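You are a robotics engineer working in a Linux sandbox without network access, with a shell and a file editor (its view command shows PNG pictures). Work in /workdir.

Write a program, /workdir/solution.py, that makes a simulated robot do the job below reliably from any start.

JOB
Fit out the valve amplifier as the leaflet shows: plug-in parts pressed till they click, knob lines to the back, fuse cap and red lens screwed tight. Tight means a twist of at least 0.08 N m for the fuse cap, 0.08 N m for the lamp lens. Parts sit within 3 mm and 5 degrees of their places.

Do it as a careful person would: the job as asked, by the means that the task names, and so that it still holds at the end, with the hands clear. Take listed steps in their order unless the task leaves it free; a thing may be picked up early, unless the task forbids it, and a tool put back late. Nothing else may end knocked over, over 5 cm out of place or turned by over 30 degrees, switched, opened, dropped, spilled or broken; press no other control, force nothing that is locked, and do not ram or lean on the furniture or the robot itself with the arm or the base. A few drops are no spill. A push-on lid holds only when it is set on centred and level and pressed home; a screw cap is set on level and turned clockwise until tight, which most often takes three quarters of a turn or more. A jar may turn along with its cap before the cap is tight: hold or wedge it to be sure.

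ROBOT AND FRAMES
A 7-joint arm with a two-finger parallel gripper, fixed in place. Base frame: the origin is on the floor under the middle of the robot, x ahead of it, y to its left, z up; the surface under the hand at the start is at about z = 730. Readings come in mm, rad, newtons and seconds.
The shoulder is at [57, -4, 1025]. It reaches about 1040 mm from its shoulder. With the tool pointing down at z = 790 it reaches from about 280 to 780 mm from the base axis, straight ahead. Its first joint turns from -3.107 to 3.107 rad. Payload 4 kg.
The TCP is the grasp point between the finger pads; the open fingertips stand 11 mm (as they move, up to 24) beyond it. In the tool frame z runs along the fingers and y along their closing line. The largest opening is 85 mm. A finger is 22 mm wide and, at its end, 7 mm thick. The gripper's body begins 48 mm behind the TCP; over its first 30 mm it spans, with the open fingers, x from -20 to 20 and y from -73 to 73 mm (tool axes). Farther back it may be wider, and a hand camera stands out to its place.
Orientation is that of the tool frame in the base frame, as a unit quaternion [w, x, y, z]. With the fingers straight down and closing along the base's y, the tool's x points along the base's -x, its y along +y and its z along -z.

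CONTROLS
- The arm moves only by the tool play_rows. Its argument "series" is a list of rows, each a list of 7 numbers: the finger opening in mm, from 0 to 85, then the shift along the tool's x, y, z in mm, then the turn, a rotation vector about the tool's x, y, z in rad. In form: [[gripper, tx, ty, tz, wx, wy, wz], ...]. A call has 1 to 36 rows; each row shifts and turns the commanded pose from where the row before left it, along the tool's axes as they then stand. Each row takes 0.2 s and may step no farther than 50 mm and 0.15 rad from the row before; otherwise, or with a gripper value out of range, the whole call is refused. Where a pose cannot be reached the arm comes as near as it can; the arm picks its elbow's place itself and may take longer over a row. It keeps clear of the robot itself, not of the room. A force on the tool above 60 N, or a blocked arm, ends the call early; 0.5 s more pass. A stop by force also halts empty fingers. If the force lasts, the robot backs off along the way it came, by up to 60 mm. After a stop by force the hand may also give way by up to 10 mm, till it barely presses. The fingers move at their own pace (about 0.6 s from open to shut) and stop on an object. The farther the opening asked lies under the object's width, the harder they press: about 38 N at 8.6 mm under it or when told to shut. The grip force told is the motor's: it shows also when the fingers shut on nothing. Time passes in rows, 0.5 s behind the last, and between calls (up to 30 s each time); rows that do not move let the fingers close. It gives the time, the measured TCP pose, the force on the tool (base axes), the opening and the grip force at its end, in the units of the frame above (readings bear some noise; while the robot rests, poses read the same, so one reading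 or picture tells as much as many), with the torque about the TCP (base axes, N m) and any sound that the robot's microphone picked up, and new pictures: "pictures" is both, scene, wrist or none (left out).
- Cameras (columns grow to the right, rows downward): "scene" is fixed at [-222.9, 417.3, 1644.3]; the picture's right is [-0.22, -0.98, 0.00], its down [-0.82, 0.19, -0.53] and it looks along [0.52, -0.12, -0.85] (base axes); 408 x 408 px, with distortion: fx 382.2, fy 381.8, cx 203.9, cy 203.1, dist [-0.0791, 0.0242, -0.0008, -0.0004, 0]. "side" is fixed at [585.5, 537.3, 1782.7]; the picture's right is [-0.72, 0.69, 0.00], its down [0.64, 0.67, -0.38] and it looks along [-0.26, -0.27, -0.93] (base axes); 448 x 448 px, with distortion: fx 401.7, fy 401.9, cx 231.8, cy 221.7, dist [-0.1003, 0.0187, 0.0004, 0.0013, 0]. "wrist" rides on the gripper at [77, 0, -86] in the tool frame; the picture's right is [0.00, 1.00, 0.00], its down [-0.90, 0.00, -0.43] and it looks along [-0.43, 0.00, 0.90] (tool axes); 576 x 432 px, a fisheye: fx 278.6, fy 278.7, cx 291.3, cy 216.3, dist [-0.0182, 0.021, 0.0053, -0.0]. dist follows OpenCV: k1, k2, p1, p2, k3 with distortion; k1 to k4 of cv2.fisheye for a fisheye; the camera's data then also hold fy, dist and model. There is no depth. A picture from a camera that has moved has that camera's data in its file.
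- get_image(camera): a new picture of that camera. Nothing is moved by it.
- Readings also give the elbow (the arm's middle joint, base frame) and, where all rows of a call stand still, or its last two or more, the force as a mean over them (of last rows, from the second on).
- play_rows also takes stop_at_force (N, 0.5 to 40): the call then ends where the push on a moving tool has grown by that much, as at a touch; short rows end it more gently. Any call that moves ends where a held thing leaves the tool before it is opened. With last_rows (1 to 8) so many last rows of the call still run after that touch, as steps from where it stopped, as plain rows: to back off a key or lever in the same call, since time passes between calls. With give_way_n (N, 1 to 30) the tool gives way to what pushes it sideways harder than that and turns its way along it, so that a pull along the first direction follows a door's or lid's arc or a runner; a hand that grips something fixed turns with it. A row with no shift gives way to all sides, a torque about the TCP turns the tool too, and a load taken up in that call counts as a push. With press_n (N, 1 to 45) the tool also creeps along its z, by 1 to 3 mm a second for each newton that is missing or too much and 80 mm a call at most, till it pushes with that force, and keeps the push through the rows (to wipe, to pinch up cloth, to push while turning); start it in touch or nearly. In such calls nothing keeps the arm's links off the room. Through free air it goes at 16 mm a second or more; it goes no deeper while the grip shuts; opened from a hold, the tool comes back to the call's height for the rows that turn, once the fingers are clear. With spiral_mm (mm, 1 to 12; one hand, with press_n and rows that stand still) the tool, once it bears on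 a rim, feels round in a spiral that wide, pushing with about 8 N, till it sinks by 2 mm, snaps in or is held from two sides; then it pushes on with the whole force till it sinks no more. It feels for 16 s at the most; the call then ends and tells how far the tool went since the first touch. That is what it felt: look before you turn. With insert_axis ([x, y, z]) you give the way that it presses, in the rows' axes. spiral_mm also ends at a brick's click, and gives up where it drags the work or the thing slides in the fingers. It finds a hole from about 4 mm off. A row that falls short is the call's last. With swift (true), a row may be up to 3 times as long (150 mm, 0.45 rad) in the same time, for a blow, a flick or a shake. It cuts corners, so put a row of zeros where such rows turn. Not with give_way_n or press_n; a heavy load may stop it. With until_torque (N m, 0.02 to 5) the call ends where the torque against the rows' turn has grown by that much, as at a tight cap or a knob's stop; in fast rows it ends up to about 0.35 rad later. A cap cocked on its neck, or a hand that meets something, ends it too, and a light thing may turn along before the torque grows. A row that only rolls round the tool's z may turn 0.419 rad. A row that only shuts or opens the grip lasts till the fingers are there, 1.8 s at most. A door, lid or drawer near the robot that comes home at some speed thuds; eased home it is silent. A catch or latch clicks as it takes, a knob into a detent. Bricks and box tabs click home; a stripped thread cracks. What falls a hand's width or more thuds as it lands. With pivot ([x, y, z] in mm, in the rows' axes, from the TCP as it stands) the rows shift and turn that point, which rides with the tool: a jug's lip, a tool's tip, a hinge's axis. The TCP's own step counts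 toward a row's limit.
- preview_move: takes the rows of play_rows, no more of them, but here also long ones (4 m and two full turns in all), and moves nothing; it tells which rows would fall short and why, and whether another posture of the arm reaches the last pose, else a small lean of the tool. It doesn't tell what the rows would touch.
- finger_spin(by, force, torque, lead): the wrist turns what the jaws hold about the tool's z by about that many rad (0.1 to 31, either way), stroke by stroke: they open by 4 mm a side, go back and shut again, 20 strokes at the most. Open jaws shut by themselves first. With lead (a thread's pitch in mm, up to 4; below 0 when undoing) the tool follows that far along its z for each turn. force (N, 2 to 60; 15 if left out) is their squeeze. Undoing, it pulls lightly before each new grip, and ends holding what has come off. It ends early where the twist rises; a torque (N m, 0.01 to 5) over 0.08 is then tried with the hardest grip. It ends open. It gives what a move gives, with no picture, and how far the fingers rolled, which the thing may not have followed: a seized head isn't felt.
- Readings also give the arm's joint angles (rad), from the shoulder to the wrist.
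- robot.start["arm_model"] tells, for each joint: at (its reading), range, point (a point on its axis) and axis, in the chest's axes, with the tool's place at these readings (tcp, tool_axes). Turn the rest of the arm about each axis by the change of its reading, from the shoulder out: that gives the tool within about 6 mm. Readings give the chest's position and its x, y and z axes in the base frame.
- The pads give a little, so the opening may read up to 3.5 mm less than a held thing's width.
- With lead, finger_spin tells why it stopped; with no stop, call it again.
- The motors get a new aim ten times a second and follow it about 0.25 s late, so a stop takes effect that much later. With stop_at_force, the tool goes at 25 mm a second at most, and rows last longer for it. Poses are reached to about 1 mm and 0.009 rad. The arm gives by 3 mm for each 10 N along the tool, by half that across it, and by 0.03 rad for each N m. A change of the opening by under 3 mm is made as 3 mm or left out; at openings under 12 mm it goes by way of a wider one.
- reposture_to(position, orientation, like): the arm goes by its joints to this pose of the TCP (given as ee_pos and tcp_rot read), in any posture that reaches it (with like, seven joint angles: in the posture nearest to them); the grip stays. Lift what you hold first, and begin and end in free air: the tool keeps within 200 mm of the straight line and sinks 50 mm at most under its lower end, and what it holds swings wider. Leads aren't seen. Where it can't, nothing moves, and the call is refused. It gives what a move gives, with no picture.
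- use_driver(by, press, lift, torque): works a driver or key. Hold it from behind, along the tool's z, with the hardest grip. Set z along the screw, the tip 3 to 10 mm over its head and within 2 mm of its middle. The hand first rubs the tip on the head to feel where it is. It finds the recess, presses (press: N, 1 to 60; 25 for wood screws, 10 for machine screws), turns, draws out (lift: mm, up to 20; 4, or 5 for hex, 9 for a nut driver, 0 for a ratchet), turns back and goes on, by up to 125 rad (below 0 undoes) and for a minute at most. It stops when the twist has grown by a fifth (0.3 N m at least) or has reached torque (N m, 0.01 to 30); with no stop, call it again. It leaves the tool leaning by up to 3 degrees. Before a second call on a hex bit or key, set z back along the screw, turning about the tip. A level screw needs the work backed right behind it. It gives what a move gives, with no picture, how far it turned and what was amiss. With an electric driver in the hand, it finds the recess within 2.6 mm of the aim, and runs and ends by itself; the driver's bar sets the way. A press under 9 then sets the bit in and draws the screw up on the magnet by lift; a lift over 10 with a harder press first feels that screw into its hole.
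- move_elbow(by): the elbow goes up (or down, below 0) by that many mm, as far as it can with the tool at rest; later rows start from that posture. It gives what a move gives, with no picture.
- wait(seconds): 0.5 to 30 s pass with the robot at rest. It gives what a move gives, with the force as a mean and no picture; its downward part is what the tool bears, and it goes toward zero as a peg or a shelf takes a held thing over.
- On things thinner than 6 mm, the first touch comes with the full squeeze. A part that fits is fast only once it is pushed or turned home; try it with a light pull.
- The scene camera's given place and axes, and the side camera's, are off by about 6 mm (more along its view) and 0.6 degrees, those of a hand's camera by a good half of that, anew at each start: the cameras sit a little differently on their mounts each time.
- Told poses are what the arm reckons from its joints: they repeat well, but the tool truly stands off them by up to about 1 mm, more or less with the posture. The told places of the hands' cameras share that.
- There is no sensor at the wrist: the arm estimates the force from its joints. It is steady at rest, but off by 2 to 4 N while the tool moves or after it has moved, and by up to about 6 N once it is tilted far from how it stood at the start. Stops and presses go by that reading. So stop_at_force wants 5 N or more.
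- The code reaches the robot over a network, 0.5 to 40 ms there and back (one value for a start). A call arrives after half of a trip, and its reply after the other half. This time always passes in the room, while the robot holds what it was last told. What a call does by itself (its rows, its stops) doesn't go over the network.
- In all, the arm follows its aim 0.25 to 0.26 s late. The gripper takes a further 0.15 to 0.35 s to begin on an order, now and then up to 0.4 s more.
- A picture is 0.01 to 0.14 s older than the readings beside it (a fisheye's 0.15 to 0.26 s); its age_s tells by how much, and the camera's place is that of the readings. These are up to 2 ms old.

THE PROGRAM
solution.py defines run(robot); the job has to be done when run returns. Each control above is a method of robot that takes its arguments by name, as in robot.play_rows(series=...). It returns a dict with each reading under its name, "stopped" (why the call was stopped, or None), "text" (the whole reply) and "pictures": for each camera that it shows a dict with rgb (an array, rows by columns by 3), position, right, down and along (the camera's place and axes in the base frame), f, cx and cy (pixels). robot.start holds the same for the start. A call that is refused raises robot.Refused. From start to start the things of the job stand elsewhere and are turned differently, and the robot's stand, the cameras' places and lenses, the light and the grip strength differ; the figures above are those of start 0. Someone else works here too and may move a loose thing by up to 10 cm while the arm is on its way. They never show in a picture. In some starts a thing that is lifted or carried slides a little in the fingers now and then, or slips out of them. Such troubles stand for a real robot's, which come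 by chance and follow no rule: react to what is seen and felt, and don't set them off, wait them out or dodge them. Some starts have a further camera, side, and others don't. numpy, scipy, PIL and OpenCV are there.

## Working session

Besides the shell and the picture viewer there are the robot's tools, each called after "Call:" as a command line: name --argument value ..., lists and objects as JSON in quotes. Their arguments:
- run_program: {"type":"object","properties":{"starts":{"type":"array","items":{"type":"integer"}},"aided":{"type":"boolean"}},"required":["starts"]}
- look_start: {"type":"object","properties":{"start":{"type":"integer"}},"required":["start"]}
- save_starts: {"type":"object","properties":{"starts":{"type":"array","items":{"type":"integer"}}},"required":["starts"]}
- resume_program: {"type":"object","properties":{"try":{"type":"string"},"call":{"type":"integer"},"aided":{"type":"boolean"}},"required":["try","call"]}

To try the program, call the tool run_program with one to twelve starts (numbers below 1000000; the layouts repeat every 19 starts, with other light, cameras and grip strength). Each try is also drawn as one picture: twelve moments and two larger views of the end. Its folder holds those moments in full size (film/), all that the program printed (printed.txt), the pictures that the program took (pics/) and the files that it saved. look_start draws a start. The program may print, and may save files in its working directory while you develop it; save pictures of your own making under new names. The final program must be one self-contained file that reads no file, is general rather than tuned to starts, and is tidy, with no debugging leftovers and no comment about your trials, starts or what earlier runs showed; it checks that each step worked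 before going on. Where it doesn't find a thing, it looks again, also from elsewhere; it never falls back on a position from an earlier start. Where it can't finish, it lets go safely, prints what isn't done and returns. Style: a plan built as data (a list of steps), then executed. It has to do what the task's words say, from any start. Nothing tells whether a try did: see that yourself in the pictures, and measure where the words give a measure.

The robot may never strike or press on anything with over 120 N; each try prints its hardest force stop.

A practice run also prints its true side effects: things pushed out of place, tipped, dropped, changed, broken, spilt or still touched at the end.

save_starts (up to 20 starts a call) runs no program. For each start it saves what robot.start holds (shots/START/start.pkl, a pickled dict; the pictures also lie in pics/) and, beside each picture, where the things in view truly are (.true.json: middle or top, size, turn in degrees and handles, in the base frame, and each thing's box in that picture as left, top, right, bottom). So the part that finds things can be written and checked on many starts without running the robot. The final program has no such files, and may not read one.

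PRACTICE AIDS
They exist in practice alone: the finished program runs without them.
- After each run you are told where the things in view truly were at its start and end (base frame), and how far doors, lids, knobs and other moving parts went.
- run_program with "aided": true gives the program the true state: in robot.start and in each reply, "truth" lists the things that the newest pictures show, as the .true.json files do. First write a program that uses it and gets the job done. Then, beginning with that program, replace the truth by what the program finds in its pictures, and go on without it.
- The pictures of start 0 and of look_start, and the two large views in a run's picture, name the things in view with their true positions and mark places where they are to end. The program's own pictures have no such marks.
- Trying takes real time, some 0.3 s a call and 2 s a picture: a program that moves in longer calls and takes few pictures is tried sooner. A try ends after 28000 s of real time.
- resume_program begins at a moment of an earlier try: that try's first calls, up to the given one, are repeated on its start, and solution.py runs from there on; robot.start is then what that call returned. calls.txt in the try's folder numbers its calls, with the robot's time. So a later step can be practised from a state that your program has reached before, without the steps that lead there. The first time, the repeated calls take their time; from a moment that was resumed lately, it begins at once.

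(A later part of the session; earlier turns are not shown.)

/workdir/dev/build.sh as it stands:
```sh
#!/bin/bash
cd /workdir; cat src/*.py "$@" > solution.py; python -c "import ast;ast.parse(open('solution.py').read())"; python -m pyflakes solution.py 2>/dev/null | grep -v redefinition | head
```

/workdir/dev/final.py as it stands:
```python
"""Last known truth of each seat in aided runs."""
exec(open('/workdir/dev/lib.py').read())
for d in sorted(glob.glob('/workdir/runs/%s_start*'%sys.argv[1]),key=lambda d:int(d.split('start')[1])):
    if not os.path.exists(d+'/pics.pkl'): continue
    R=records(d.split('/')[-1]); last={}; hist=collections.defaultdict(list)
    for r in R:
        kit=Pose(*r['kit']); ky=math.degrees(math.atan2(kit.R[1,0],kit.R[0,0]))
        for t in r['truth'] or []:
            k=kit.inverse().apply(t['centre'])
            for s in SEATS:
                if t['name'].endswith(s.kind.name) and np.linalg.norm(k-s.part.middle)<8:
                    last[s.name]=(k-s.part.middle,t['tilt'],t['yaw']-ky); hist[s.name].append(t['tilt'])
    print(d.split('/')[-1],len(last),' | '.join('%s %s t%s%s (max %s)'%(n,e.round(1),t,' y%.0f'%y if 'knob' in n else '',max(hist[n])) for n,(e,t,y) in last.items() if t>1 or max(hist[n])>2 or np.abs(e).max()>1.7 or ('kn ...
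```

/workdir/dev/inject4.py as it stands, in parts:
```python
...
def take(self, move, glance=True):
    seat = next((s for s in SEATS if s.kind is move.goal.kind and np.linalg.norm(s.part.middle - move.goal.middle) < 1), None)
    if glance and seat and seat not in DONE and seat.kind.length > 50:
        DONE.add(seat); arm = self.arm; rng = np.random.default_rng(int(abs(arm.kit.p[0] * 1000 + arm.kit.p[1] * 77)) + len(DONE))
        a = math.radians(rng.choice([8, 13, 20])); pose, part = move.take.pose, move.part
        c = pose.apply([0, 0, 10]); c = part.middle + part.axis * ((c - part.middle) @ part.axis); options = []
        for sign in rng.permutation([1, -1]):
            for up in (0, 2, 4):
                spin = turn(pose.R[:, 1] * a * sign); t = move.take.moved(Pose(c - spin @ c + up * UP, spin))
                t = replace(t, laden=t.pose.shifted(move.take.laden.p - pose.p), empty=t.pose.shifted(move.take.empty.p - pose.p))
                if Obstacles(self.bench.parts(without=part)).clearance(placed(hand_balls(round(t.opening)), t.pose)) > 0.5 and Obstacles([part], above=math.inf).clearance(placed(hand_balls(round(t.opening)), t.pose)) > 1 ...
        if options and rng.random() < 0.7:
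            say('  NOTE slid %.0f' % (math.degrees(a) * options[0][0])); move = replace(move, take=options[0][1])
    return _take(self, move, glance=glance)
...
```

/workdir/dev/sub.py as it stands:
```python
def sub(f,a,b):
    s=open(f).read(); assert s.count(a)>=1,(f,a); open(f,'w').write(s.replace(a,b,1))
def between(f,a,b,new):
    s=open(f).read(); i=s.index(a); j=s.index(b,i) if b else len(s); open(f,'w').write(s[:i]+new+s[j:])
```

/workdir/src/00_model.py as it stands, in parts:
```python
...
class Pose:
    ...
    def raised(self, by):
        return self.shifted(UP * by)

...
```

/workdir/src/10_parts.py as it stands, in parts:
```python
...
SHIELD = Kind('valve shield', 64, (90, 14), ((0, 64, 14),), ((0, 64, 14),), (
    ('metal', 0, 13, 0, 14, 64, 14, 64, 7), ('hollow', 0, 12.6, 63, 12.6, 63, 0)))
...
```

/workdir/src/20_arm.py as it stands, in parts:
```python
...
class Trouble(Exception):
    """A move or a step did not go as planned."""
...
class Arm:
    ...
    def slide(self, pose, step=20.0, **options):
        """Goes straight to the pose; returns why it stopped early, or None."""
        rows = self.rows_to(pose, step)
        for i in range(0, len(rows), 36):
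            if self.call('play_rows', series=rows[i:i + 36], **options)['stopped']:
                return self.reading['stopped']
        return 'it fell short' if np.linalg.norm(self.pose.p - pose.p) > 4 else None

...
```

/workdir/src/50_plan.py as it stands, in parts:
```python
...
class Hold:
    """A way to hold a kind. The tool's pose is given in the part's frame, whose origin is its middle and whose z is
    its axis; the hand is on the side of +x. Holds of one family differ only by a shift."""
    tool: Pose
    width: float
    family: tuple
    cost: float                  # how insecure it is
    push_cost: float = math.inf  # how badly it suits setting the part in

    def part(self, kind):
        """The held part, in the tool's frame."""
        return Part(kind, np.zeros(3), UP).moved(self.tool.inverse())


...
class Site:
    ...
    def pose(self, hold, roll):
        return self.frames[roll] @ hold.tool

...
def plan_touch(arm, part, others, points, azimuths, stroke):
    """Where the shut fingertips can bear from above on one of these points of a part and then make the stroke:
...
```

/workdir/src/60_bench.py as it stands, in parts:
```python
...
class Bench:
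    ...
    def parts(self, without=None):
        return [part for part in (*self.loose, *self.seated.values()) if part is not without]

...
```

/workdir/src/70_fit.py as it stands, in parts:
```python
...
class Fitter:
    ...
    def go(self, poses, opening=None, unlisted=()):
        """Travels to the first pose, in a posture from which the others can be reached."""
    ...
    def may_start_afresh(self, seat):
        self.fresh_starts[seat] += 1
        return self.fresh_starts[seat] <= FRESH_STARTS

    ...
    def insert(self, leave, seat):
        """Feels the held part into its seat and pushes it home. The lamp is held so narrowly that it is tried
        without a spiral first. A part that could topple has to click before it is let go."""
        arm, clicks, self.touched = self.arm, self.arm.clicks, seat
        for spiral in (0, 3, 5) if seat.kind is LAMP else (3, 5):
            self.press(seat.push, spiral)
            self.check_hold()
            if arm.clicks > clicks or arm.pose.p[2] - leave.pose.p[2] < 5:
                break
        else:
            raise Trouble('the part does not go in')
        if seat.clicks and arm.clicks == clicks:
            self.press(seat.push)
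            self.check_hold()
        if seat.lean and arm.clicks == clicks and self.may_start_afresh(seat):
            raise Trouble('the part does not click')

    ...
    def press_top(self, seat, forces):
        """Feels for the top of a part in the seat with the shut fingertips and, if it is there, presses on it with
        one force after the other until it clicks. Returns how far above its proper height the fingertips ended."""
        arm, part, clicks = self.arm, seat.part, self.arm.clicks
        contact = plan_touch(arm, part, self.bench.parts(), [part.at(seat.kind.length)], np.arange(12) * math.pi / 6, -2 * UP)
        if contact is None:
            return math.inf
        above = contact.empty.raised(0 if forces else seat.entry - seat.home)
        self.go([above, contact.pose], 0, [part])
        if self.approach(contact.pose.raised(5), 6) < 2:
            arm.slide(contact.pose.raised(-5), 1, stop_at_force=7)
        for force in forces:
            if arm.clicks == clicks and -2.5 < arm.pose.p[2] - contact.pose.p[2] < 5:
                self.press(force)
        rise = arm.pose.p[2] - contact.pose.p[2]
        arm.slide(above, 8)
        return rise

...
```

```bash
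cd /workdir && export OMP_NUM_THREADS=1 && cat > dev/short.sh <<'E'
#!/bin/bash
# summary without the routine lines
python /workdir/dev/summ.py "$@" | python -c "
import sys,re
for line in sys.stdin:
    out=[];last=None
    for x in line.strip().split(' | '):
        m=re.search(r'NOTE lean (\S+) true.*, (\d+)\)',x)
        if m and float(m[1])<2.4 and int(m[2])<3: continue
        if 'back_out False' in x: continue
        x=re.sub(r'\(array\(.*?\)','',x).replace('NOTE ','').replace('the part ','')
        s,_,t=x.partition(': ')
        out.append(t[:46] if s==last else '\n  '+s+': '+t[:46]); last=s
    print('; '.join(out))
"
E
chmod +x dev/short.sh; dev/short.sh 034
```

```text
  034_start2013: ; 
  capacitor 1: slid -13; HOLD [-0.3, -0.2, -0.7] t90/77.2; HOLD [-0.4, 0.4, -1.8] t13/0.1; HOLD [-0.0, -0.3, -2.3] t14/0.6; HOLD [-0.5, 0.2, -2.1] t13/3.5; does not go in; 
  capacitor 2: slid 13; HOLD [0.6, -0.3, -0.0] t1/13.0; HOLD [0.9, 0.8, 0.1] t13/0.2; HOLD [0.8, 0.6, -0.5] t14/1.7; HOLD [1.3, 0.3, -0.8] t15/1.4; does not go in; 
  power 1: slid -20; HOLD [-5.2, -0.6, 4.8] t92/72.2; HOLD [-4.3, -0.5, 5.0] t20/0.2; HOLD [-4.4, 0.3, 5.2] t17/3.6; HOLD [-4.6, 0.1, 5.2] t17/4.0; does not click; that place is not free; 
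  small 1: lean 3.8 true , 2); 
  small 2: FREE small valve [-365.6  120.5  752.6] az 103; stroke [-360.5  120.6  787.5] [-21.4  -4.9   0; the hand cannot get at the part; FREE small valve [-376.   117.8  752.6] az 103; stroke [-379.3   72.3  772. ] [ 0. 32.  0.]; the hand cannot get at the part; FREE small valve [-374.6  139.2  752.6] az 99 ; stroke [-377.9   93.7  772. ] [ 0. 32.  0.]; the hand cannot get at the part; FREE small valve [-373.3  159.4  752.6] az 102; stroke [-376.7  113.9  772. ] [ 0. 32.  0.]; the hand cannot get at the part; 
  shield 1: slid 20; HOLD [3.4, -0.8, -1.3] t90/110.0; HOLD [3.7, -0.5, -0.9] t20/0.1; HOLD [3.2, 0.1, -0.8] t20/0.2; HOLD [3.5, 0.1, -0.4] t20/0.2; does not go in; PRESS_TOP inf (20,); seems to have been moved; 
  shield 2: slid 20; HOLD [-1.3, -0.0, 0.5] t0/20.0; HOLD [-0.5, 0.1, 0.0] t20/0.3; HOLD [-0.7, 0.4, -0.0] t20/0.3; HOLD [-0.2, -0.4, -0.1] t20/0.4; does not go in; PRESS_TOP inf (20,); 
  shield 3: seems to have been moved; 
  END real 1269 cpu 487: 

  034_start2014: ; 
  rectifier: slid -8; HOLD [-1.6, -1.1, 3.6] t85/76.9; HOLD [-2.5, 0.2, 4.3] t8/0.2; HOLD [-3.5, 0.8, 4.3] t0/9.9; 
  power 1: slid -8; HOLD [-2.6, 0.5, 0.9] t91/83.9; HOLD [-2.6, 0.8, 1.8] t7/0.3; HOLD [-3.1, 0.3, 1.6] t6/1.6; lean 5.4 true , 5); heard: pop; HOLD [-2.7, 0.4, 3.0] t5/0.2; does not sit properly; 
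  power 2: FREE power valve [-183.8    5.4  758. ] az 79 ; stroke [-183.8  -59.1  775.2] [ 0. 82.  0.]; the hand cannot get at the part; 
  small 1: slid -20; HOLD [-0.9, 0.9, 0.4] t90/70.0; HOLD [-1.2, -0.5, -0.6] t20/0.1; HOLD [-0.9, -0.1, -0.6] t19/0.6; HOLD [-1.0, 0.1, -0.5] t19/1.0; does not click; 
  small 2: slid -20; HOLD [0.3, 0.1, -0.7] t89/69.7; HOLD [0.6, 0.7, 0.4] t20/0.1; HOLD [0.3, 0.7, 0.5] t19/0.5; HOLD [0.3, 0.6, 0.6] t24/4.3; HOLD [0.2, 0.7, 0.6] t23/4.0; does not click; 
  small 3: slid -13; HOLD [1.5, -0.5, -0.3] t90/77.1; HOLD [2.0, 0.6, 0.2] t13/0.3; HOLD [1.6, 0.6, -0.4] t11/1.9; HOLD [1.4, 0.5, -0.4] t10/2.4; does not click; 
  shield 2: slid -20; HOLD [-0.2, 0.4, -0.3] t90/70.0; HOLD [0.6, 0.3, 0.0] t20/0.2; HOLD [0.5, 1.0, -0.5] t19/0.8; HOLD [1.0, 0.3, -0.4] t19/0.8; does not go in; PRESS_TOP inf (20,); 
  shield 3: slid 8; HOLD [0.0, -0.6, 0.7] t0/7.9; HOLD [0.2, 0.4, 0.2] t8/0.2; HOLD [0.1, 0.0, 0.4] t8/2.2; HOLD [0.4, -0.1, 1.0] t8/2.5; 
  END real 846 cpu 102: 

  034_start2015: ; 
  capacitor 1: slid 20; HOLD [1.3, -0.2, -0.6] t90/71.2; HOLD [0.1, 0.7, -0.8] t19/0.3; HOLD [0.1, 0.3, 0.3] t18/2.7; HOLD [-0.1, 0.5, -0.8] t16/4.3; does not click; 
  capacitor 2: slid 8; HOLD [-0.6, 0.8, 0.6] t0/7.7; HOLD [-0.2, -0.6, 0.4] t8/0.2; HOLD [0.2, -0.2, 0.2] t9/1.7; HOLD [0.0, -0.5, 0.5] t10/3.3; does not go in; 
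  power 1: slid -20; HOLD [0.3, 0.3, 6.7] t91/73.3; HOLD [1.1, -0.0, 5.4] t19/0.1; HOLD [-0.1, 0.0, 5.7] t19/0.9; HOLD [0.2, -0.3, 5.7] t9/10.4; HOLD [-0.2, 0.0, 7.5] t14/11.1; does not click; that place is not free; 
  small 1: slid -13; HOLD [1.7, -0.3, 1.3] t90/77.2; HOLD [0.9, -0.1, 0.1] t13/0.2; HOLD [0.3, -0.0, 0.4] t9/3.8; lean 6.7 true , 7); heard: pop; HOLD [-4.4, 0.2, 2.4] t7/0.2; does not sit properly; 
  small 2: lean 3.2 true , 4); SEATED [1.3, -0.6, 0.3] t4; 
  shield 1: slid -8; HOLD [-7.8, 0.6, 10.6] t110/81.9; HOLD [-8.6, 0.2, 10.7] t28/0.2; HOLD [-8.4, 0.1, 10.2] t18/8.9; HOLD [-8.8, 0.1, 9.8] t18/9.9; heard: pop; PRESS_TOP 3.4 (20, 35); lifting failed: stopped in row 2: the held thi; PRESS_TOP inf (20,); the fingers did not get hold of the part; 
  shield 2: slid -8; HOLD [0.1, -0.0, 0.2] t91/82.0; HOLD [1.4, -0.4, 0.8] t9/0.2; HOLD [2.1, -0.5, -0.4] t2/9.4; HOLD [2.2, -0.2, -0.8] t12/18.8; does not go in; PRESS_TOP inf (20,); HOLD [-1.2, 0.6, 1.9] t4/9.2; HOLD [-0.8, -0.6, 1.2] t3/9.9; does not go in; PRESS_TOP inf (20,); does not go in; PRESS_TOP inf (20,); seems to have been moved; HOLD [-0.5, -0.4, 2.0] t3/7.3; HOLD [-1.1, -0.6, 1.9] t12/16.4; does not go in; PRESS_TOP inf (20,); heard: pop; HOLD [0.2, -0.3, 0.8] t22/17.7; HOLD [-0.1, -0.0, 1.4] t24/19.3; PRESS_TOP -4.9 (20, 35); the fingers did not get hold of the part; PRESS_TOP inf (20,); the fingers did not get hold of the part; heard: thud; does not go in; there is no free way; there is no free way; PRESS_TOP inf (20,); does not go in; PRESS_TOP inf (20,); HOLD [0.3, 0.2, -0.7] t14/7.1; HOLD [-0.1, 0.2, -0.7] t15/7.9; PRESS_TOP -5.9 (20, 35); the fingers did not get hold of the part; PRESS_TOP inf (20,); FREE valve shield [-84.1  25.5 812.4] az 15 ti; seems to have been moved; does not go in;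 PRESS_TOP inf (20,); does not go in; PRESS_TOP inf (20,); seems to have been moved; is no longer where it was; is no longer where it was; does not go in; PRESS_TOP inf (20,); does not go in; PRESS_TOP inf (20,); does not go in; PRESS_TOP inf (20,); does not go in; PRESS_TOP inf (20,); 
  END real 1860 cpu 275: 

  034_start2016: ; 
  capacitor 1: the arm stopped on its way: the held thing lef; is no longer where it was; HOLD [0.2, 0.1, -0.1] t0/4.1; 
  capacitor 2: FREE capacitor [558.  236.4 747.5] az 69 tilt ; the hand cannot get at the part; FREE capacitor [556.3 233.4 747.5] az 68 tilt ; the hand cannot get at the part; FREE capacitor [558.6 235.6 747.5] az 70 tilt ; the hand cannot get at the part; FREE capacitor [557.4 233.5 747.5] az 70 tilt ; the hand cannot get at the part; FREE capacitor [559.  235.  747.5] az 70 tilt ; the hand cannot get at the part; FREE capacitor [556.6 235.8 747.5] az 70 tilt ; the hand cannot get at the part; FREE capacitor [557.9 235.1 747.5] az 70 tilt ; the hand cannot get at the part; FREE capacitor [558.9 235.6 747.5] az 70 tilt ; the hand cannot get at the part; FREE capacitor [557.7 235.3 747.5] az 69 tilt ; the hand cannot get at the part; no such part was seen; FREE capacitor [558.8 235.9 747.5] az 70 tilt ; the hand cannot get at the part; FREE capacitor [558.2 235.2 747.5] az 69 tilt ; the hand cannot get at the part; FREE capacitor [559.2 236.4 747.5] az 70 tilt ; the hand cannot get at the part; FREE capacitor [559.2 235.9 747.5] az 70 tilt ; the hand cannot get at the part; no such part was seen; FREE capacitor [558.8 236.6 747.5] az 70 tilt ; the hand cannot get at the part; FREE capacitor [557.4 233.2 747.5] az 69 tilt ; the hand cannot get at the part; FREE capacitor [557.8 235.8 747.5] az 69 tilt ; the hand cannot get at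 the part; FREE capacitor [560.7 236.3 747.5] az 70 tilt ; the hand cannot get at the part; FREE capacitor [558.8 235.8 747.5] az 70 tilt ; the hand cannot get at the part; 
  END real 683 cpu 249: 
```

```bash
cd /workdir && awk '/^== capacitor 1/,/^== capacitor 2/' runs/034_start2016/log.txt | cut -c1-175 | head -32; grep KIT runs/034_start2016/log.txt;  awk '/^== small valve 2/,/^== small valve 3/' runs/034_start2013/log.txt | grep -v ' repo \| play ' | cut -c1-175 | head -30
```

```text
== capacitor 1 real 90 cpu 30
    118 repo n0  [182.4 -29.3 872.1] F [-2.1  0.1  0.2] gap 85.3  
    122 repo n0  [367.2  99.5 816.7] F [-2.1 -0.1  0.8] gap 85.3  
    124 repo n0  [380.6  65.9 783.5] F [-0.5 -1.1 -1.1] gap 85.3  
    126 repo n0  [413.4  60.6 817.9] F [-0.7  0.2 -1.9] gap 85.3  
  INSPECT capacitor [432.9 130.3 747.5] az 160 tilt 90.0 sc 1.39 | true (array([-1.2,  1.5,  1. ]), 90)
  MOVE (48, 1) cost 5.5 open 43 53 held at [ 6.7  0.  34.5] to capacitor [-52.   62.  820.5] az 0 tilt 0.0 sc 0.00 hand az -30
    130 play n1  [413.   60.8 817.6] F [-0.5  0.1 -1.7] gap 43.2  
    131 repo n0  [412.   55.7 839.7] F [-1.2 -0.1 -0.2] gap 43.2  
    135 repo n0  [398.3  44.7 780.5] F [-2.2  0.3 -0.6] gap 43.2  
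    139 repo n0  [373.2 116.7 818.7] F [-1.8  1.1  0.8] gap 43.2  
    140 repo n0  [370.9 124.8 793.2] F [-1.4 -0.7  1.8] gap 43.2  
    142 play n3 stop_at_force=12 [393.1 127.6 774. ] F [-2.   0.3  1.4] gap 43.2  
    143 play n4 stop_at_force=10 [402.3 130.7 766.4] F [-2.4  1.1  2. ] gap 43.2  
    144 play n1 stop_at_force=10 [403.  129.7 765.6] F [-2.9  0.9  1.9] gap 43.2  
    146 play n1  [402.7 129.7 765.7] F [-2.1 -0.1  1.4] gap 34.8  
    147 play n3  [403.2 130.2 789.5] F [-1.2 -0.5 -0.4] gap 34.8  
  HOLD true-believed (tool) [-0.7 -0.9 -0. ] tilt 90 / 90.3
    149 repo n0  [400.7 129.4 893. ] F [-2.6 -0.9 -1.7] gap 1.9 the held thing left the tool; the commanded pose is now the measured one 
  NOTE back_out False
  TROUBLE in set_in the arm stopped on its way: the held thing left the tool; the commanded pose is now the measured one
    150 play n4  [400.6 129.4 892.8] F [-2.5 -0.9 -1.6] gap 0.0  
    152 play n1  [400.6 129.5 892.8] F [-2.5 -0.9 -1.7] gap 85.3  
    158 repo n0  [405.  117.8 854.5] F [-1.8 -0.3 -1. ] gap 85.3  
    160 repo n0  [282.7 144.1 869.9] F [-0.6 -1.1 -0.5] gap 85.3  
    164 repo n0  [291.   10.6 862.4] F [-0.9  0.4 -0.8] gap 85.3  
    166 repo n0  [420.4  12.9 859.8] F [-1.7  0.2 -0.5] gap 85.3  
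  AROUND valve shield [315.4  -6.4 756. ] az 86 tilt 90.0 sc 1.38
  AROUND valve shield [292.2 120.5 756. ] az -128 tilt 90.0 sc 1.53
  AROUND capacitor [455.3 181.5 747.5] az 13 tilt 90.0 sc 1.39
    169 repo n0  [410.8 121.6 814.4] F [-1.9 -0.4  0. ] gap 85.3  
    172 repo n0  [403.1 130.9 817.5] F [-2.5  0.2  0.1] gap 85.3  
KIT [540.8 285.5  -0.5] -45.07
== small valve 2 real 401 cpu 60
  INSPECT small valve [-258.6  160.2  752.6] az 158 tilt 90.0 sc 1.06 | true (array([ 0.4,  0.3, -0.7]), 90)
  INSPECT small valve [-365.6  120.5  752.6] az 103 tilt 90.0 sc 0.93 | true (array([ 0.7, -0.6,  1.3]), 93)
  FREE small valve [-365.6  120.5  752.6] az 103 tilt 90.0 sc 0.93
  NOTE stroke [-360.5  120.6  787.5] [-21.4  -4.9   0. ]
  TROUBLE in choose the hand cannot get at the part
  INSPECT small valve [-257.5  160.5  752.6] az 157 tilt 90.0 sc 1.01 | true (array([-0.8,  0. , -0.7]), 90)
  INSPECT small valve [-376.   117.8  752.6] az 103 tilt 90.0 sc 0.98 | true (array([-0.2, -0.7, -0.7]), 90)
  FREE small valve [-376.   117.8  752.6] az 103 tilt 90.0 sc 0.98
  NOTE stroke [-379.3   72.3  772. ] [ 0. 32.  0.]
  TROUBLE in choose the hand cannot get at the part
  INSPECT small valve [-257.6  160.6  752.6] az 158 tilt 90.0 sc 1.07 | true (array([-0.7, -0. , -0.7]), 90)
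  INSPECT small valve [-374.6  139.2  752.6] az 99 tilt 90.0 sc 0.96 | true (array([-1. , -0.3, -0.7]), 90)
  FREE small valve [-374.6  139.2  752.6] az 99 tilt 90.0 sc 0.96
  NOTE stroke [-377.9   93.7  772. ] [ 0. 32.  0.]
  TROUBLE in choose the hand cannot get at the part
  INSPECT small valve [-258.3  160.6  752.6] az 157 tilt 90.0 sc 1.08 | true (array([ 0. , -0.1, -0.7]), 90)
  INSPECT small valve [-373.3  159.4  752.6] az 102 tilt 90.0 sc 0.95 | true (array([-0.2,  0.1, -0.7]), 90)
  FREE small valve [-373.3  159.4  752.6] az 102 tilt 90.0 sc 0.95
  NOTE stroke [-376.7  113.9  772. ] [ 0. 32.  0.]
  TROUBLE in choose the hand cannot get at the part
  SURVEY valve shield [ 295.1 -188.7  756. ] az -26 tilt 90.0 sc 1.38
  SURVEY control knob [284.8 -68.6 751.5] az 0 tilt 0.0 sc 1.47 line 75.7
  SURVEY small valve [-370.9  181.4  752.6] az 103 tilt 90.0 sc 1.08
  SURVEY control knob [ 228.7 -135.9  751.5] az 0 tilt 0.0 sc 1.45 line 113.8
  SURVEY control knob [ 300.9 -131.5  751.5] az 0 tilt 0.0 sc 1.42 line -8.7
  SURVEY control knob [228.5 -68.7 751.5] az 0 tilt 0.0 sc 1.44 line 148.6
  SURVEY small valve [-256.7  160.7  752.6] az 158 tilt 90.0 sc 1.02
  SURVEY control knob [  80.2 -137.8  751.5] az 0 tilt 0.0 sc 1.37 line 60.0
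  SURVEY fuse cap [375.9 -44.6 753. ] az 0 tilt 0.0 sc 1.22
```

```bash
cd /workdir && export OMP_NUM_THREADS=1 && python - <<'E'
exec(open('dev/sub.py').read())
F='src/70_fit.py'
sub(F,'''        arm, clicks, self.touched = self.arm, self.arm.clicks, seat
''','''        arm, clicks, self.touched = self.arm, self.arm.clicks, seat
        if seat.kind is SHIELD and arm.slide(leave.pose.raised(12), 3, stop_at_force=6) and self.may_start_afresh(seat):
            raise Trouble('the shield catches on its valve')
''')
sub(F,'''        """Feels the held part into its seat and pushes it home. The lamp is held so narrowly that it is tried
        without a spiral first. A part that could topple has to click before it is let go."""''','''        """Feels the held part into its seat and pushes it home. A shield has to slip over its valve easily. The lamp
        is held so narrowly that it is tried without a spiral first. A part that could topple has to click before it
        is let go."""''')
sub(F,'''        contact = plan_touch(arm, part, self.bench.parts(), [part.at''','''        others = self.bench.parts(without=self.bench.seated.get(seat))
        contact = plan_touch(arm, part, others, [part.at''')
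sub('dev/inject4.py',"seat.kind.length > 50:","seat.kind is SHIELD:")
sub('dev/inject4.py',"rng.choice([8, 13, 20])","rng.choice([5, 8, 13, 20])")
sub('dev/inject4.py',"rng.random() < 0.7","rng.random() < 0.8")
E
dev/build.sh dev/logger.py dev/inject4.py
```

```text
(no output)
```

Call:
run_program --starts '[2015,2017,2018,2019]' --aided true

```text
start 2015: the program ran to its end; ended at 1293 s after 695 calls; force stops 0; side effects: none; picture: runs/035_start2015/film.png
truly, at the start (base frame, mm): fuse middle [175.0, 521.0, 758.0], turned -45.0 degrees; small valve middle [72.0, 519.0, 740.0], turned -175.0 degrees; valve shield middle [714.0, 329.0, 756.0], turned -53.0 degrees; small valve middle [101.0, 626.0, 741.0], turned 128.0 degrees; valve shield middle [680.0, 289.0, 756.0], turned -115.0 degrees; small valve middle [313.0, 732.0, 752.0], turned 66.0 degrees; valve shield middle [742.0, -60.0, 744.0], turned -52.0 degrees; power valve middle [391.0, 712.0, 758.0], turned 93.0 degrees; power valve middle [325.0, 559.0, 790.0], turned -45.0 degrees; rectifier valve middle [346.0, 641.0, 799.0], turned -45.0 degrees; smoothing capacitor middle [651.0, 230.0, 760.0], turned 149.0 degrees; smoothing capacitor middle [814.0, 274.0, 760.0], turned -152.0 degrees; pilot lamp middle [372.0, 521.0, 748.0], turned -85.0 degrees; fuse cap middle [723.0, 98.0, 753.0], turned -57.0 degrees; lamp lens middle [643.0, 57.0, 754.0], turned -70.0 degrees; control knob middle [570.0, 134.0, 751.0], turned -20.0 degrees
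truly, at the end (base frame, mm): small valve middle [487.0, 414.0, 823.0], turned 114.0 degrees; valve shield middle [417.0, 485.0, 826.0], turned 150.0 degrees; small valve middle [416.0, 484.0, 823.0], turned 150.0 degrees; valve shield middle [452.0, 449.0, 826.0], turned -127.0 degrees; small valve middle [452.0, 449.0, 823.0], turned -150.0 degrees; valve shield middle [487.0, 414.0, 826.0], turned 148.0 degrees; power valve middle [530.0, 372.0, 841.0], turned -99.0 degrees; power valve middle [569.0, 332.0, 841.0], turned 90.0 degrees; rectifier valve middle [588.0, 396.0, 849.0], turned 15.0 degrees; smoothing capacitor middle [549.0, 436.0, 821.0], turned -74.0 degrees; smoothing capacitor middle [513.0, 473.0, 821.0], turned -109.0 degrees; pilot lamp middle [372.0, 521.0, 748.0], turned -85.0 degrees; fuse cap middle [723.0, 98.0, 753.0], turned -57.0 degrees; lamp lens middle [643.0, 57.0, 754.0], turned -70.0 degrees; control knob middle [570.0, 134.0, 751.0], turned -20.0 degrees; control knob middle [610.0, 95.0, 751.0], turned -85.0 degrees
STOPPED BY GUARD
troubles 5

start 2017: the program ran to its end; ended at 1079 s after 584 calls; force stops 0; side effects: none; picture: runs/035_start2017/film.png
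truly, at the start (base frame, mm): small valve middle [136.0, 486.0, 752.0], turned 26.0 degrees; valve shield middle [726.0, 269.0, 756.0], turned -63.0 degrees; small valve middle [284.0, 359.0, 752.0], turned -70.0 degrees; valve shield middle [739.0, 152.0, 774.0], turned -45.0 degrees; small valve middle [417.0, 251.0, 752.0], turned -72.0 degrees; valve shield middle [759.0, -140.0, 744.0], turned -52.0 degrees; power valve middle [408.0, 683.0, 758.0], turned -88.0 degrees; power valve middle [455.0, 633.0, 758.0], turned -72.0 degrees; rectifier valve middle [382.0, 605.0, 799.0], turned -45.0 degrees; smoothing capacitor middle [763.0, 204.0, 760.0], turned -28.0 degrees; smoothing capacitor middle [880.0, 228.0, 760.0], turned -135.0 degrees; pilot lamp middle [324.0, 349.0, 748.0], turned -115.0 degrees; fuse cap middle [755.0, 65.0, 753.0], turned -66.0 degrees; lamp lens middle [684.0, 20.0, 757.0], turned -45.0 degrees; control knob middle [605.0, 99.0, 751.0], turned -20.0 degrees; control knob middle [645.0, 59.0, 751.0], turned -85.0 degrees
truly, at the end (base frame, mm): small valve middle [522.0, 378.0, 823.0], turned -152.0 degrees; valve shield middle [452.0, 449.0, 826.0], turned -140.0 degrees; small valve middle [487.0, 414.0, 823.0], turned -134.0 degrees; valve shield middle [487.0, 414.0, 826.0], turned -120.0 degrees; small valve middle [451.0, 449.0, 823.0], turned 133.0 degrees; valve shield middle [523.0, 378.0, 826.0], turned -20.0 degrees; power valve middle [565.0, 336.0, 840.0], turned 126.0 degrees; power valve middle [605.0, 297.0, 841.0], turned -85.0 degrees; rectifier valve middle [624.0, 362.0, 849.0], turned -61.0 degrees; smoothing capacitor middle [585.0, 401.0, 820.0], turned 58.0 degrees; smoothing capacitor middle [548.0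, 438.0, 821.0], turned -70.0 degrees; pilot lamp middle [324.0, 349.0, 748.0], turned -115.0 degrees; fuse cap middle [755.0, 65.0, 753.0], turned -66.0 degrees; lamp lens middle [684.0, 20.0, 757.0], turned -45.0 degrees; control knob middle [605.0, 99.0, 751.0], turned -20.0 degrees; control knob middle [645.0, 59.0, 751.0], turned -85.0 degrees
STOPPED BY GUARD
troubles 3

start 2018: the program ran to its end; ended at 1310 s after 679 calls; force stops 0; side effects: none; picture: runs/035_start2018/film.png
truly, at the start (base frame, mm): small valve middle [582.0, 570.0, 740.0], turned 91.0 degrees; valve shield middle [631.0, -50.0, 756.0], turned 2.0 degrees; small valve middle [742.0, 472.0, 752.0], turned -61.0 degrees; valve shield middle [702.0, -130.0, 756.0], turned 69.0 degrees; small valve middle [474.0, 614.0, 741.0], turned -90.0 degrees; valve shield middle [560.0, -181.0, 756.0], turned 76.0 degrees; power valve middle [575.0, 500.0, 790.0], turned -90.0 degrees; power valve middle [602.0, 354.0, 758.0], turned 9.0 degrees; rectifier valve middle [648.0, 458.0, 799.0], turned -90.0 degrees; smoothing capacitor middle [628.0, -119.0, 760.0], turned -83.0 degrees; smoothing capacitor middle [656.0, -195.0, 759.0], turned 159.0 degrees; pilot lamp middle [390.0, 409.0, 748.0], turned -108.0 degrees; fuse cap middle [515.0, -170.0, 753.0], turned -90.0 degrees; lamp lens middle [448.0, -170.0, 757.0], turned -90.0 degrees; control knob middle [448.0, -58.0, 751.0], turned -65.0 degrees; control knob middle [448.0, -114.0, 751.0], turned -130.0 degrees
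truly, at the end (base frame, mm): small valve middle [587.0, 198.0, 823.0], turned -76.0 degrees; valve shield middle [587.0, 198.0, 826.0], turned -55.0 degrees; small valve middle [587.0, 298.0, 823.0], turned 90.0 degrees; valve shield middle [587.0, 298.0, 826.0], turned 118.0 degrees; small valve middle [586.0, 248.0, 823.0], turned 170.0 degrees; valve shield middle [587.0, 248.0, 826.0], turned -170.0 degrees; power valve middle [586.0, 138.0, 841.0], turned 89.0 degrees; power valve middle [587.0, 82.0, 841.0], turned -164.0 degrees; rectifier valve middle [647.0, 114.0, 849.0], turned -166.0 degrees; smoothing capacitor middle [647.0, 222.0, 820.0], turned -92.0 degrees; smoothing capacitor middle [647.0, 170.0, 821.0], turned -49.0 degrees; pilot lamp middle [390.0, 409.0, 748.0], turned -108.0 degrees; fuse cap middle [515.0, -170.0, 753.0], turned -90.0 degrees; lamp lens middle [448.0, -170.0, 757.0], turned -90.0 degrees; control knob middle [448.0, -58.0, 751.0], turned -65.0 degrees; control knob middle [448.0, -114.0, 751.0], turned -130.0 degrees
STOPPED BY GUARD
troubles 5

start 2019: the program ran to its end; ended at 939 s after 472 calls; force stops 0; side effects: none; picture: runs/035_start2019/film.png
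truly, at the start (base frame, mm): fuse middle [104.0, 450.0, 758.0], turned -45.0 degrees; small valve middle [245.0, 330.0, 752.0], turned 176.0 degrees; valve shield middle [594.0, 156.0, 774.0], turned -45.0 degrees; small valve middle [198.0, 318.0, 753.0], turned 9.0 degrees; valve shield middle [633.0, 117.0, 774.0], turned -45.0 degrees; small valve middle [322.0, 179.0, 752.0], turned 123.0 degrees; valve shield middle [683.0, -8.0, 750.0], turned -163.0 degrees; power valve middle [159.0, 623.0, 746.0], turned 144.0 degrees; power valve middle [260.0, 654.0, 758.0], turned 41.0 degrees; rectifier valve middle [350.0, 594.0, 762.0], turned 18.0 degrees; smoothing capacitor middle [634.0, 218.0, 760.0], turned 15.0 degrees; smoothing capacitor middle [747.0, 66.0, 753.0], turned -7.0 degrees; pilot lamp middle [96.0, 531.0, 736.0], turned 163.0 degrees; fuse cap middle [713.0, -15.0, 741.0], turned -148.0 degrees; lamp lens middle [578.0, -15.0, 757.0], turned -45.0 degrees; control knob middle [499.0, 64.0, 751.0], turned -20.0 degrees
truly, at the end (base frame, mm): small valve middle [381.0, 378.0, 823.0], turned -120.0 degrees; valve shield middle [416.0, 343.0, 826.0], turned 30.0 degrees; small valve middle [346.0, 413.0, 823.0], turned 137.0 degrees; valve shield middle [381.0, 378.0, 826.0], turned -105.0 degrees; small valve middle [416.0, 343.0, 823.0], turned -180.0 degrees; valve shield middle [346.0, 414.0, 826.0], turned -98.0 degrees; power valve middle [498.0, 261.0, 841.0], turned -28.0 degrees; power valve middle [459.0, 301.0, 841.0], turned -87.0 degrees; rectifier valve middle [518.0, 326.0, 849.0], turned 1.0 degrees; smoothing capacitor middle [442.0, 403.0, 820.0], turned -100.0 degrees; smoothing capacitor middle [479.0, 366.0, 821.0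], turned -4.0 degrees; pilot lamp middle [96.0, 531.0, 736.0], turned 163.0 degrees; fuse cap middle [714.0, -15.0, 741.0], turned -148.0 degrees; lamp lens middle [578.0, -15.0, 757.0], turned -45.0 degrees; control knob middle [499.0, 64.0, 751.0], turned -20.0 degrees; control knob middle [539.0, 24.0, 751.0], turned -85.0 degrees
STOPPED BY GUARD
troubles 0
```

```bash
cd /workdir && export OMP_NUM_THREADS=1 && dev/short.sh 035; python dev/final.py 035; grep -h "stop_at_force=6 " runs/035*/log.txt | cut -c1-100
```

```text
  035_start2015: ; 
  power 1: HOLD [-2.3, 0.0, 2.5] t0/4.7; 
  small 2: lean 5.2 true , 6); heard: pop; HOLD [2.7, -0.3, -2.0] t5/0.5; does not sit properly; 
  shield 1: slid -20; HOLD [-0.7, 0.3, 2.5] t90/69.8; HOLD [-0.7, 0.6, 2.4] t20/0.2; the shield catches on its valve; 
  shield 2: slid 13; seems to have been moved; 
  shield 3: slid -5; HOLD [-0.0, 0.7, 0.1] t91/84.9; HOLD [0.1, 0.0, 0.8] t8/0.1; HOLD [-0.1, -0.9, 0.3] t7/0.2; HOLD [0.5, -0.2, 0.2] t6/1.2; does not sit properly; seems to have been moved; 
  END real 700 cpu 87: 

  035_start2017: ; 
  capacitor 1: HOLD [-1.2, 0.3, 5.6] t1/0.1; HOLD [-1.6, -0.2, 4.7] t0/1.8; 
  shield 1: slid -5; HOLD [-1.0, 0.4, -0.8] t91/85.3; HOLD [-1.0, -0.6, -0.2] t5/0.2; 
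  shield 2: slid 13; HOLD [2.3, 0.2, -1.2] t0/12.8; HOLD [2.7, -0.2, -2.6] t13/0.0; the shield catches on its valve; seems to have been moved; 
  shield 3: slid -20; HOLD [0.1, -0.1, -0.5] t91/70.6; HOLD [2.1, -0.3, -3.4] t20/0.2; the shield catches on its valve; 
  END real 603 cpu 77: 

  035_start2018: ; 
  capacitor 1: lean 2.5 true , 0); 
  rectifier: lean 2.5 true , 1); heard: pop; does not sit properly; HOLD [-2.0, -0.2, 1.5] t0/5.9; 
  power 1: SEATED [0.5, -2.6, 0.2] t2; 
  power 2: FREE power valve [-184.3   17.3  758. ] az 85 ; stroke [-184.3   81.8  775.2] [  -0. -102.   -; the hand cannot get at the part; 
  shield 1: slid -13; HOLD [0.2, 0.4, -2.7] t90/77.4; HOLD [0.2, -0.2, -3.6] t12/0.3; the shield catches on its valve; 
  shield 2: slid 5; HOLD [0.5, -0.2, -1.3] t90/95.1; HOLD [0.6, -0.4, -1.8] t5/0.2; 
  shield 3: slid 20; HOLD [2.0, 0.0, -2.4] t1/19.8; HOLD [2.1, -0.4, -3.4] t20/0.3; the shield catches on its valve; seems to have been moved; 
  END real 706 cpu 97: 

  035_start2019: ; 
  small 1: lean 3.2 true , 3); 
  shield 1: slid -5; HOLD [-0.5, -0.7, 1.5] t102/97.3; 
  shield 3: slid 5; HOLD [0.3, 0.3, -0.6] t0/4.9; HOLD [-0.1, 0.6, -0.1] t5/0.1; 
  END real 547 cpu 77: 
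035_start2015 11 capacitor 1 [2.  0.4 0.4] t0 (max 0) | small valve 2 [1.6 0.4 0.4] t1 (max 7) | small valve 3 [1.1 0.2 0.4] t1 (max 7) | valve shield 3 [ 1.1  0.2 -0.1] t1 (max 7)
035_start2017 11 small valve 1 [ 0.1 -0.7  0.6] t2 (max 2)
035_start2018 11 power valve 1 [ 0.5 -1.6  0.2] t2 (max 2) | small valve 2 [ 0.5 -1.1  0.7] t2 (max 2) | valve shield 2 [ 0.6 -0.1  0.2] t0 (max 5)
035_start2019 11 small valve 1 [0.6 0.5 0.7] t2 (max 3)
    850 play n17 stop_at_force=6 [-139.1   -4.7  881.3] F [ 0.5  0.2 -2.8] gap 27.9 stopped in row 4
    951 play n17 stop_at_force=6 [-146.    -3.2  827.3] F [ 3.3 -0.4 -4. ] gap 28.3  
    1042 play n17 stop_at_force=6 [-78.5  -7.9 839.2] F [-0.4  0.  -3.3] gap 27.9  
    1104 play n17 stop_at_force=6 [-27.6 -10.  835.8] F [ 3.5  0.  -1.1] gap 28.3  
    1279 play n17 stop_at_force=6 [-27.6  -6.7 839.9] F [-0.1 -0.1 -2.3] gap 28.3  
    720 play n17 stop_at_force=6 [-133.8  -19.1  833.9] F [ 4.1  0.8 -2.2] gap 28.4  
    782 play n17 stop_at_force=6 [-77.9 -12.1 859.7] F [-1.8 -2.3 -3.5] gap 28.4 stopped in row 12: 
    905 play n17 stop_at_force=6 [-78.5  -6.5 839.2] F [-0.6 -1.8 -2.9] gap 28.4  
    965 play n17 stop_at_force=6 [-28.  -16.5 890.2] F [ 0.3 -1.4 -2.2] gap 27.9 stopped in row 3: t
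    1067 play n17 stop_at_force=6 [-28.3  -8.2 834.4] F [ 0.3 -0.1 -3.2] gap 27.9  
    926 play n17 stop_at_force=6 [-128.6  -16.8  886.8] F [ 3.3 -3.5  1.2] gap 28.0 stopped in row 5
    1012 play n17 stop_at_force=6 [-139.9   -5.   830. ] F [ 0.8 -2.9  1. ] gap 28.0  
    1085 play n17 stop_at_force=6 [-78.1 -11.2 839.6] F [ 1.9 -2.6  0.7] gap 28.0  
    1155 play n17 stop_at_force=6 [-28.2  -6.5 881.5] F [ 2.  -3.1 -0.1] gap 28.4 stopped in row 4: 
    1293 play n17 stop_at_force=6 [-28.5  -8.3 836.5] F [ 1.7 -3.8  0.4] gap 28.0  
    787 play n17 stop_at_force=6 [-140.9   -5.3  835. ] F [ 1.4 -3.5  1. ] gap 27.9  
    853 play n17 stop_at_force=6 [-74.9  -8.5 849.2] F [1.6 2.2 3.3] gap 28.3  
    912 play n17 stop_at_force=6 [-39.5   2.3 851.8] F [-0.1 -0.5  5.5] gap 28.3  
```

```bash
cd /workdir && sed -n 76,200p src/30_camera.py; dev/build.sh; awk 'length>120' solution.py | wc -l; python -m pyflakes solution.py; python -m pycodestyle --version; python -m black --version
```

```text
def kit_pose(x, y, yaw, z=0.0):
    return Pose(np.array([x, y, z], float), turn(UP * yaw))


def locate_kit(pictures):
    """Finds the kit by the shape of its green mat. Returns its pose in the base frame and how well it fits."""
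    views = [View(picture, kit_pose(0, 0, 0)) for picture in pictures]
    greens = []
    for view in views:
        r, g, b = np.moveaxis(cv2.GaussianBlur(view.rgb, (0, 0), 1), -1, 0)
        green = np.clip(((g - np.maximum(r, b)) / (g + 10) - 0.03) / 0.08, 0, 1)
        greens.append((2 * green - 1) * view.free)

    def expected(view, kit, points):
        _, which = first_surface(kit.inverse().apply(view.eye), points)
        return np.where(which == 1, 1.0, -1.0) * (np.abs(points[..., 0]) < 450) * (np.abs(points[..., 1] - 66) < 330)

    def fit(values, points, labels):
        kit = kit_pose(values[0], values[1], values[2] / 400)
        return sum((sample(green, view.project(kit.apply(points))) * label).mean()
                   for view, green, label in zip(views, greens, labels)) / len(views)

    span, reach = np.arange(-1700.0, 1701, 10), np.arange(-600.0, 601, 10)
    plans = [sample(green, view.project(grid(span, span, MAT_TOP))) for view, green in zip(views, greens)]
    blurred = cv2.blur(np.maximum(sum(plans), 0), (61, 61))
    row, column = np.unravel_index(blurred.argmax(), blurred.shape)
    trials = []
    for yaw in np.radians(np.arange(0, 360, 5)):
        kit = kit_pose(span[column], span[row], yaw)
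        points = grid(reach, reach, MAT_TOP) @ kit.R
        score = sum(cv2.matchTemplate(plan, (expected(view, kit, points) + 0.3 * (np.abs(expected(view, kit, points)))).astype(np.float32), cv2.TM_CCORR)
                    for view, plan in zip(views, plans))
        _, top, _, (x, y) = cv2.minMaxLoc(score)
        trials.append((top, span[x] + 600, span[y] + 600, yaw * 400))
    values = np.array(max(trials)[1:])
    points = grid(np.arange(-447, 450, 6), np.arange(-261, 396, 6), MAT_TOP)
    for size in (15, 5):
        kit = kit_pose(values[0], values[1], values[2] / 400)
        labels = [expected(view, kit, points) for view in views]
        result = minimize(lambda v: -fit(v, points, labels), values, method='Nelder-Mead',
                          options={'initial_simplex': np.vstack([values, values + size * np.eye(3)]), 'xatol': 0.3})
        values = result.x
    return kit_pose(values[0], values[1], values[2] / 400), -result.fun


def ring_points(socket, radius, count=32):
    a = np.arange(count) * 2 * math.pi / count
    outward = np.column_stack([np.cos(a), np.sin(a), np.zeros(count)])
    return [socket.x, socket.y, socket.rim] + radius * outward, outward


def match_rings(view, reach):
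    """The shift and turn of the chassis, within reach, that lays the white sockets best on the picture."""
    points, signs = [], []
    for s in WHITE_SOCKETS:
        for radius, sign in ((s.inner - 2.5, -1), ((s.inner + s.outer) / 2, 2), (s.outer + 2.5, -1)):
            points.append(ring_points(s, radius, 16)[0])
            signs += [sign] * 16
    points, blue = np.vstack(points), np.log(cv2.GaussianBlur(view.rgb[..., 2], (0, 0), 0.8) + 20)
    shifts = grid(*[np.arange(-reach, reach + 0.1, max(1.0, reach / 45))] * 2, 0).reshape(-1, 3)
    best = []
    for yaw in np.radians(np.linspace(-1, 1, 11) * min(4, reach / 8)):
        pixels = view.project(points @ turn(UP * yaw).T + shifts[:, None])
        seen = sample(view.free, pixels).reshape(len(shifts), -1, 48).min(axis=2)
        score = ((sample(blue, pixels) * signs).reshape(len(shifts), -1, 48).mean(axis=2).clip(-0.1, 0.25) * seen).sum(axis=1)
        best.append((score.max(), *shifts[score.argmax(), :2], yaw))
    return kit_pose(*max(best)[1:]), max(best)[0]


def ring_edges(view, guess, reach):
    """The edges of the white sockets near where `guess` moves them: model points, their pixels, and the edges'
    normals in the picture, scaled to give mm."""
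    rings = [(*ring_points(s, radius), np.full(32, sign)) for s in WHITE_SOCKETS for radius, sign in ((s.inner, 1), (s.outer, -1))]
    points, outward, sign = (np.concatenate(column) for column in zip(*rings))
    offsets = np.linspace(-reach - 1, reach + 1, 25)
    pixels = view.project(guess.apply(points[:, None] + outward[:, None] * offsets[:, None]))
    profile = cv2.GaussianBlur(sample(view.rgb[..., 2], pixels), (7, 1), 1.3)
    slope = np.gradient(profile, offsets, axis=1) * sign[:, None] / (profile.mean(axis=1, keepdims=True) + 20)
    rows, k = np.arange(len(points)), slope[:, 3:-3].argmax(axis=1) + 3
    before, peak, after = slope[rows, k - 1], slope[rows, k], slope[rows, k + 1]
    fraction = np.clip(0.5 * (before - after) / (before - 2 * peak + after - 1e-9), -1, 1)
    step = pixels[rows, k + 1] - pixels[rows, k]
    tangent = unit(view.project(guess.apply(points + np.cross(UP, outward))) - view.project(guess.apply(points)))
    normal = tangent[:, ::-1] * [1, -1] * (np.linalg.norm(points - view.eye, axis=1) / view.focal[0])[:, None]
    good = (peak > 0.06) & (peak >= np.maximum(before, after)) & (sample(view.free, pixels).min(axis=1) > 0.99)
    return points[good], (pixels[rows, k] + fraction[:, None] * step)[good], normal[good]


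def calibrate(views, kit):
    """From several views of the white sockets: the kit's pose, the error of the hand camera's mount, and the
    share of the sockets' edges that agree with both."""
    def unpack(v):
        return kit @ kit_pose(v[0], v[1], v[2] / 200, v[3]), Pose(v[4:7], turn(v[7:] / 200))

    def misfit(v, edges):
        for view in views:
            view.place(*unpack(v))
        return np.concatenate([((view.project(p) - pixels) * normal).sum(axis=1) for view, (p, pixels, normal) in zip(views, edges)])

    def residuals(v, edges, scale):
        r = misfit(v, edges) / scale
        return np.concatenate([np.sign(r) * np.sqrt(np.log1p(r * r)) / 5, v / [20, 20, 20, 0.3, 3, 3, 3, 1.2, 1.2, 1.2]])

    for view in views:
        view.place(kit)
    edges = [ring_edges(view, match_rings(view, 12)[0], 1.8) for view in views]
    values = np.zeros(10)
    for scale in (4.0, 0.8, 0.35, 0.3):
        values = least_squares(residuals, values, args=(edges, scale), max_nfev=15).x
        agree = (np.abs(misfit(values, edges)) < 0.5).sum() / (len(views) * len(WHITE_SOCKETS) * 64)
        if scale < 1:
            edges = [ring_edges(view, kit_pose(0, 0, 0), 1.0) for view in views]
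    return *unpack(values), agree
67
python3.13: No module named pyflakes
python3.13: No module named pycodestyle
python3.13: No module named black
```

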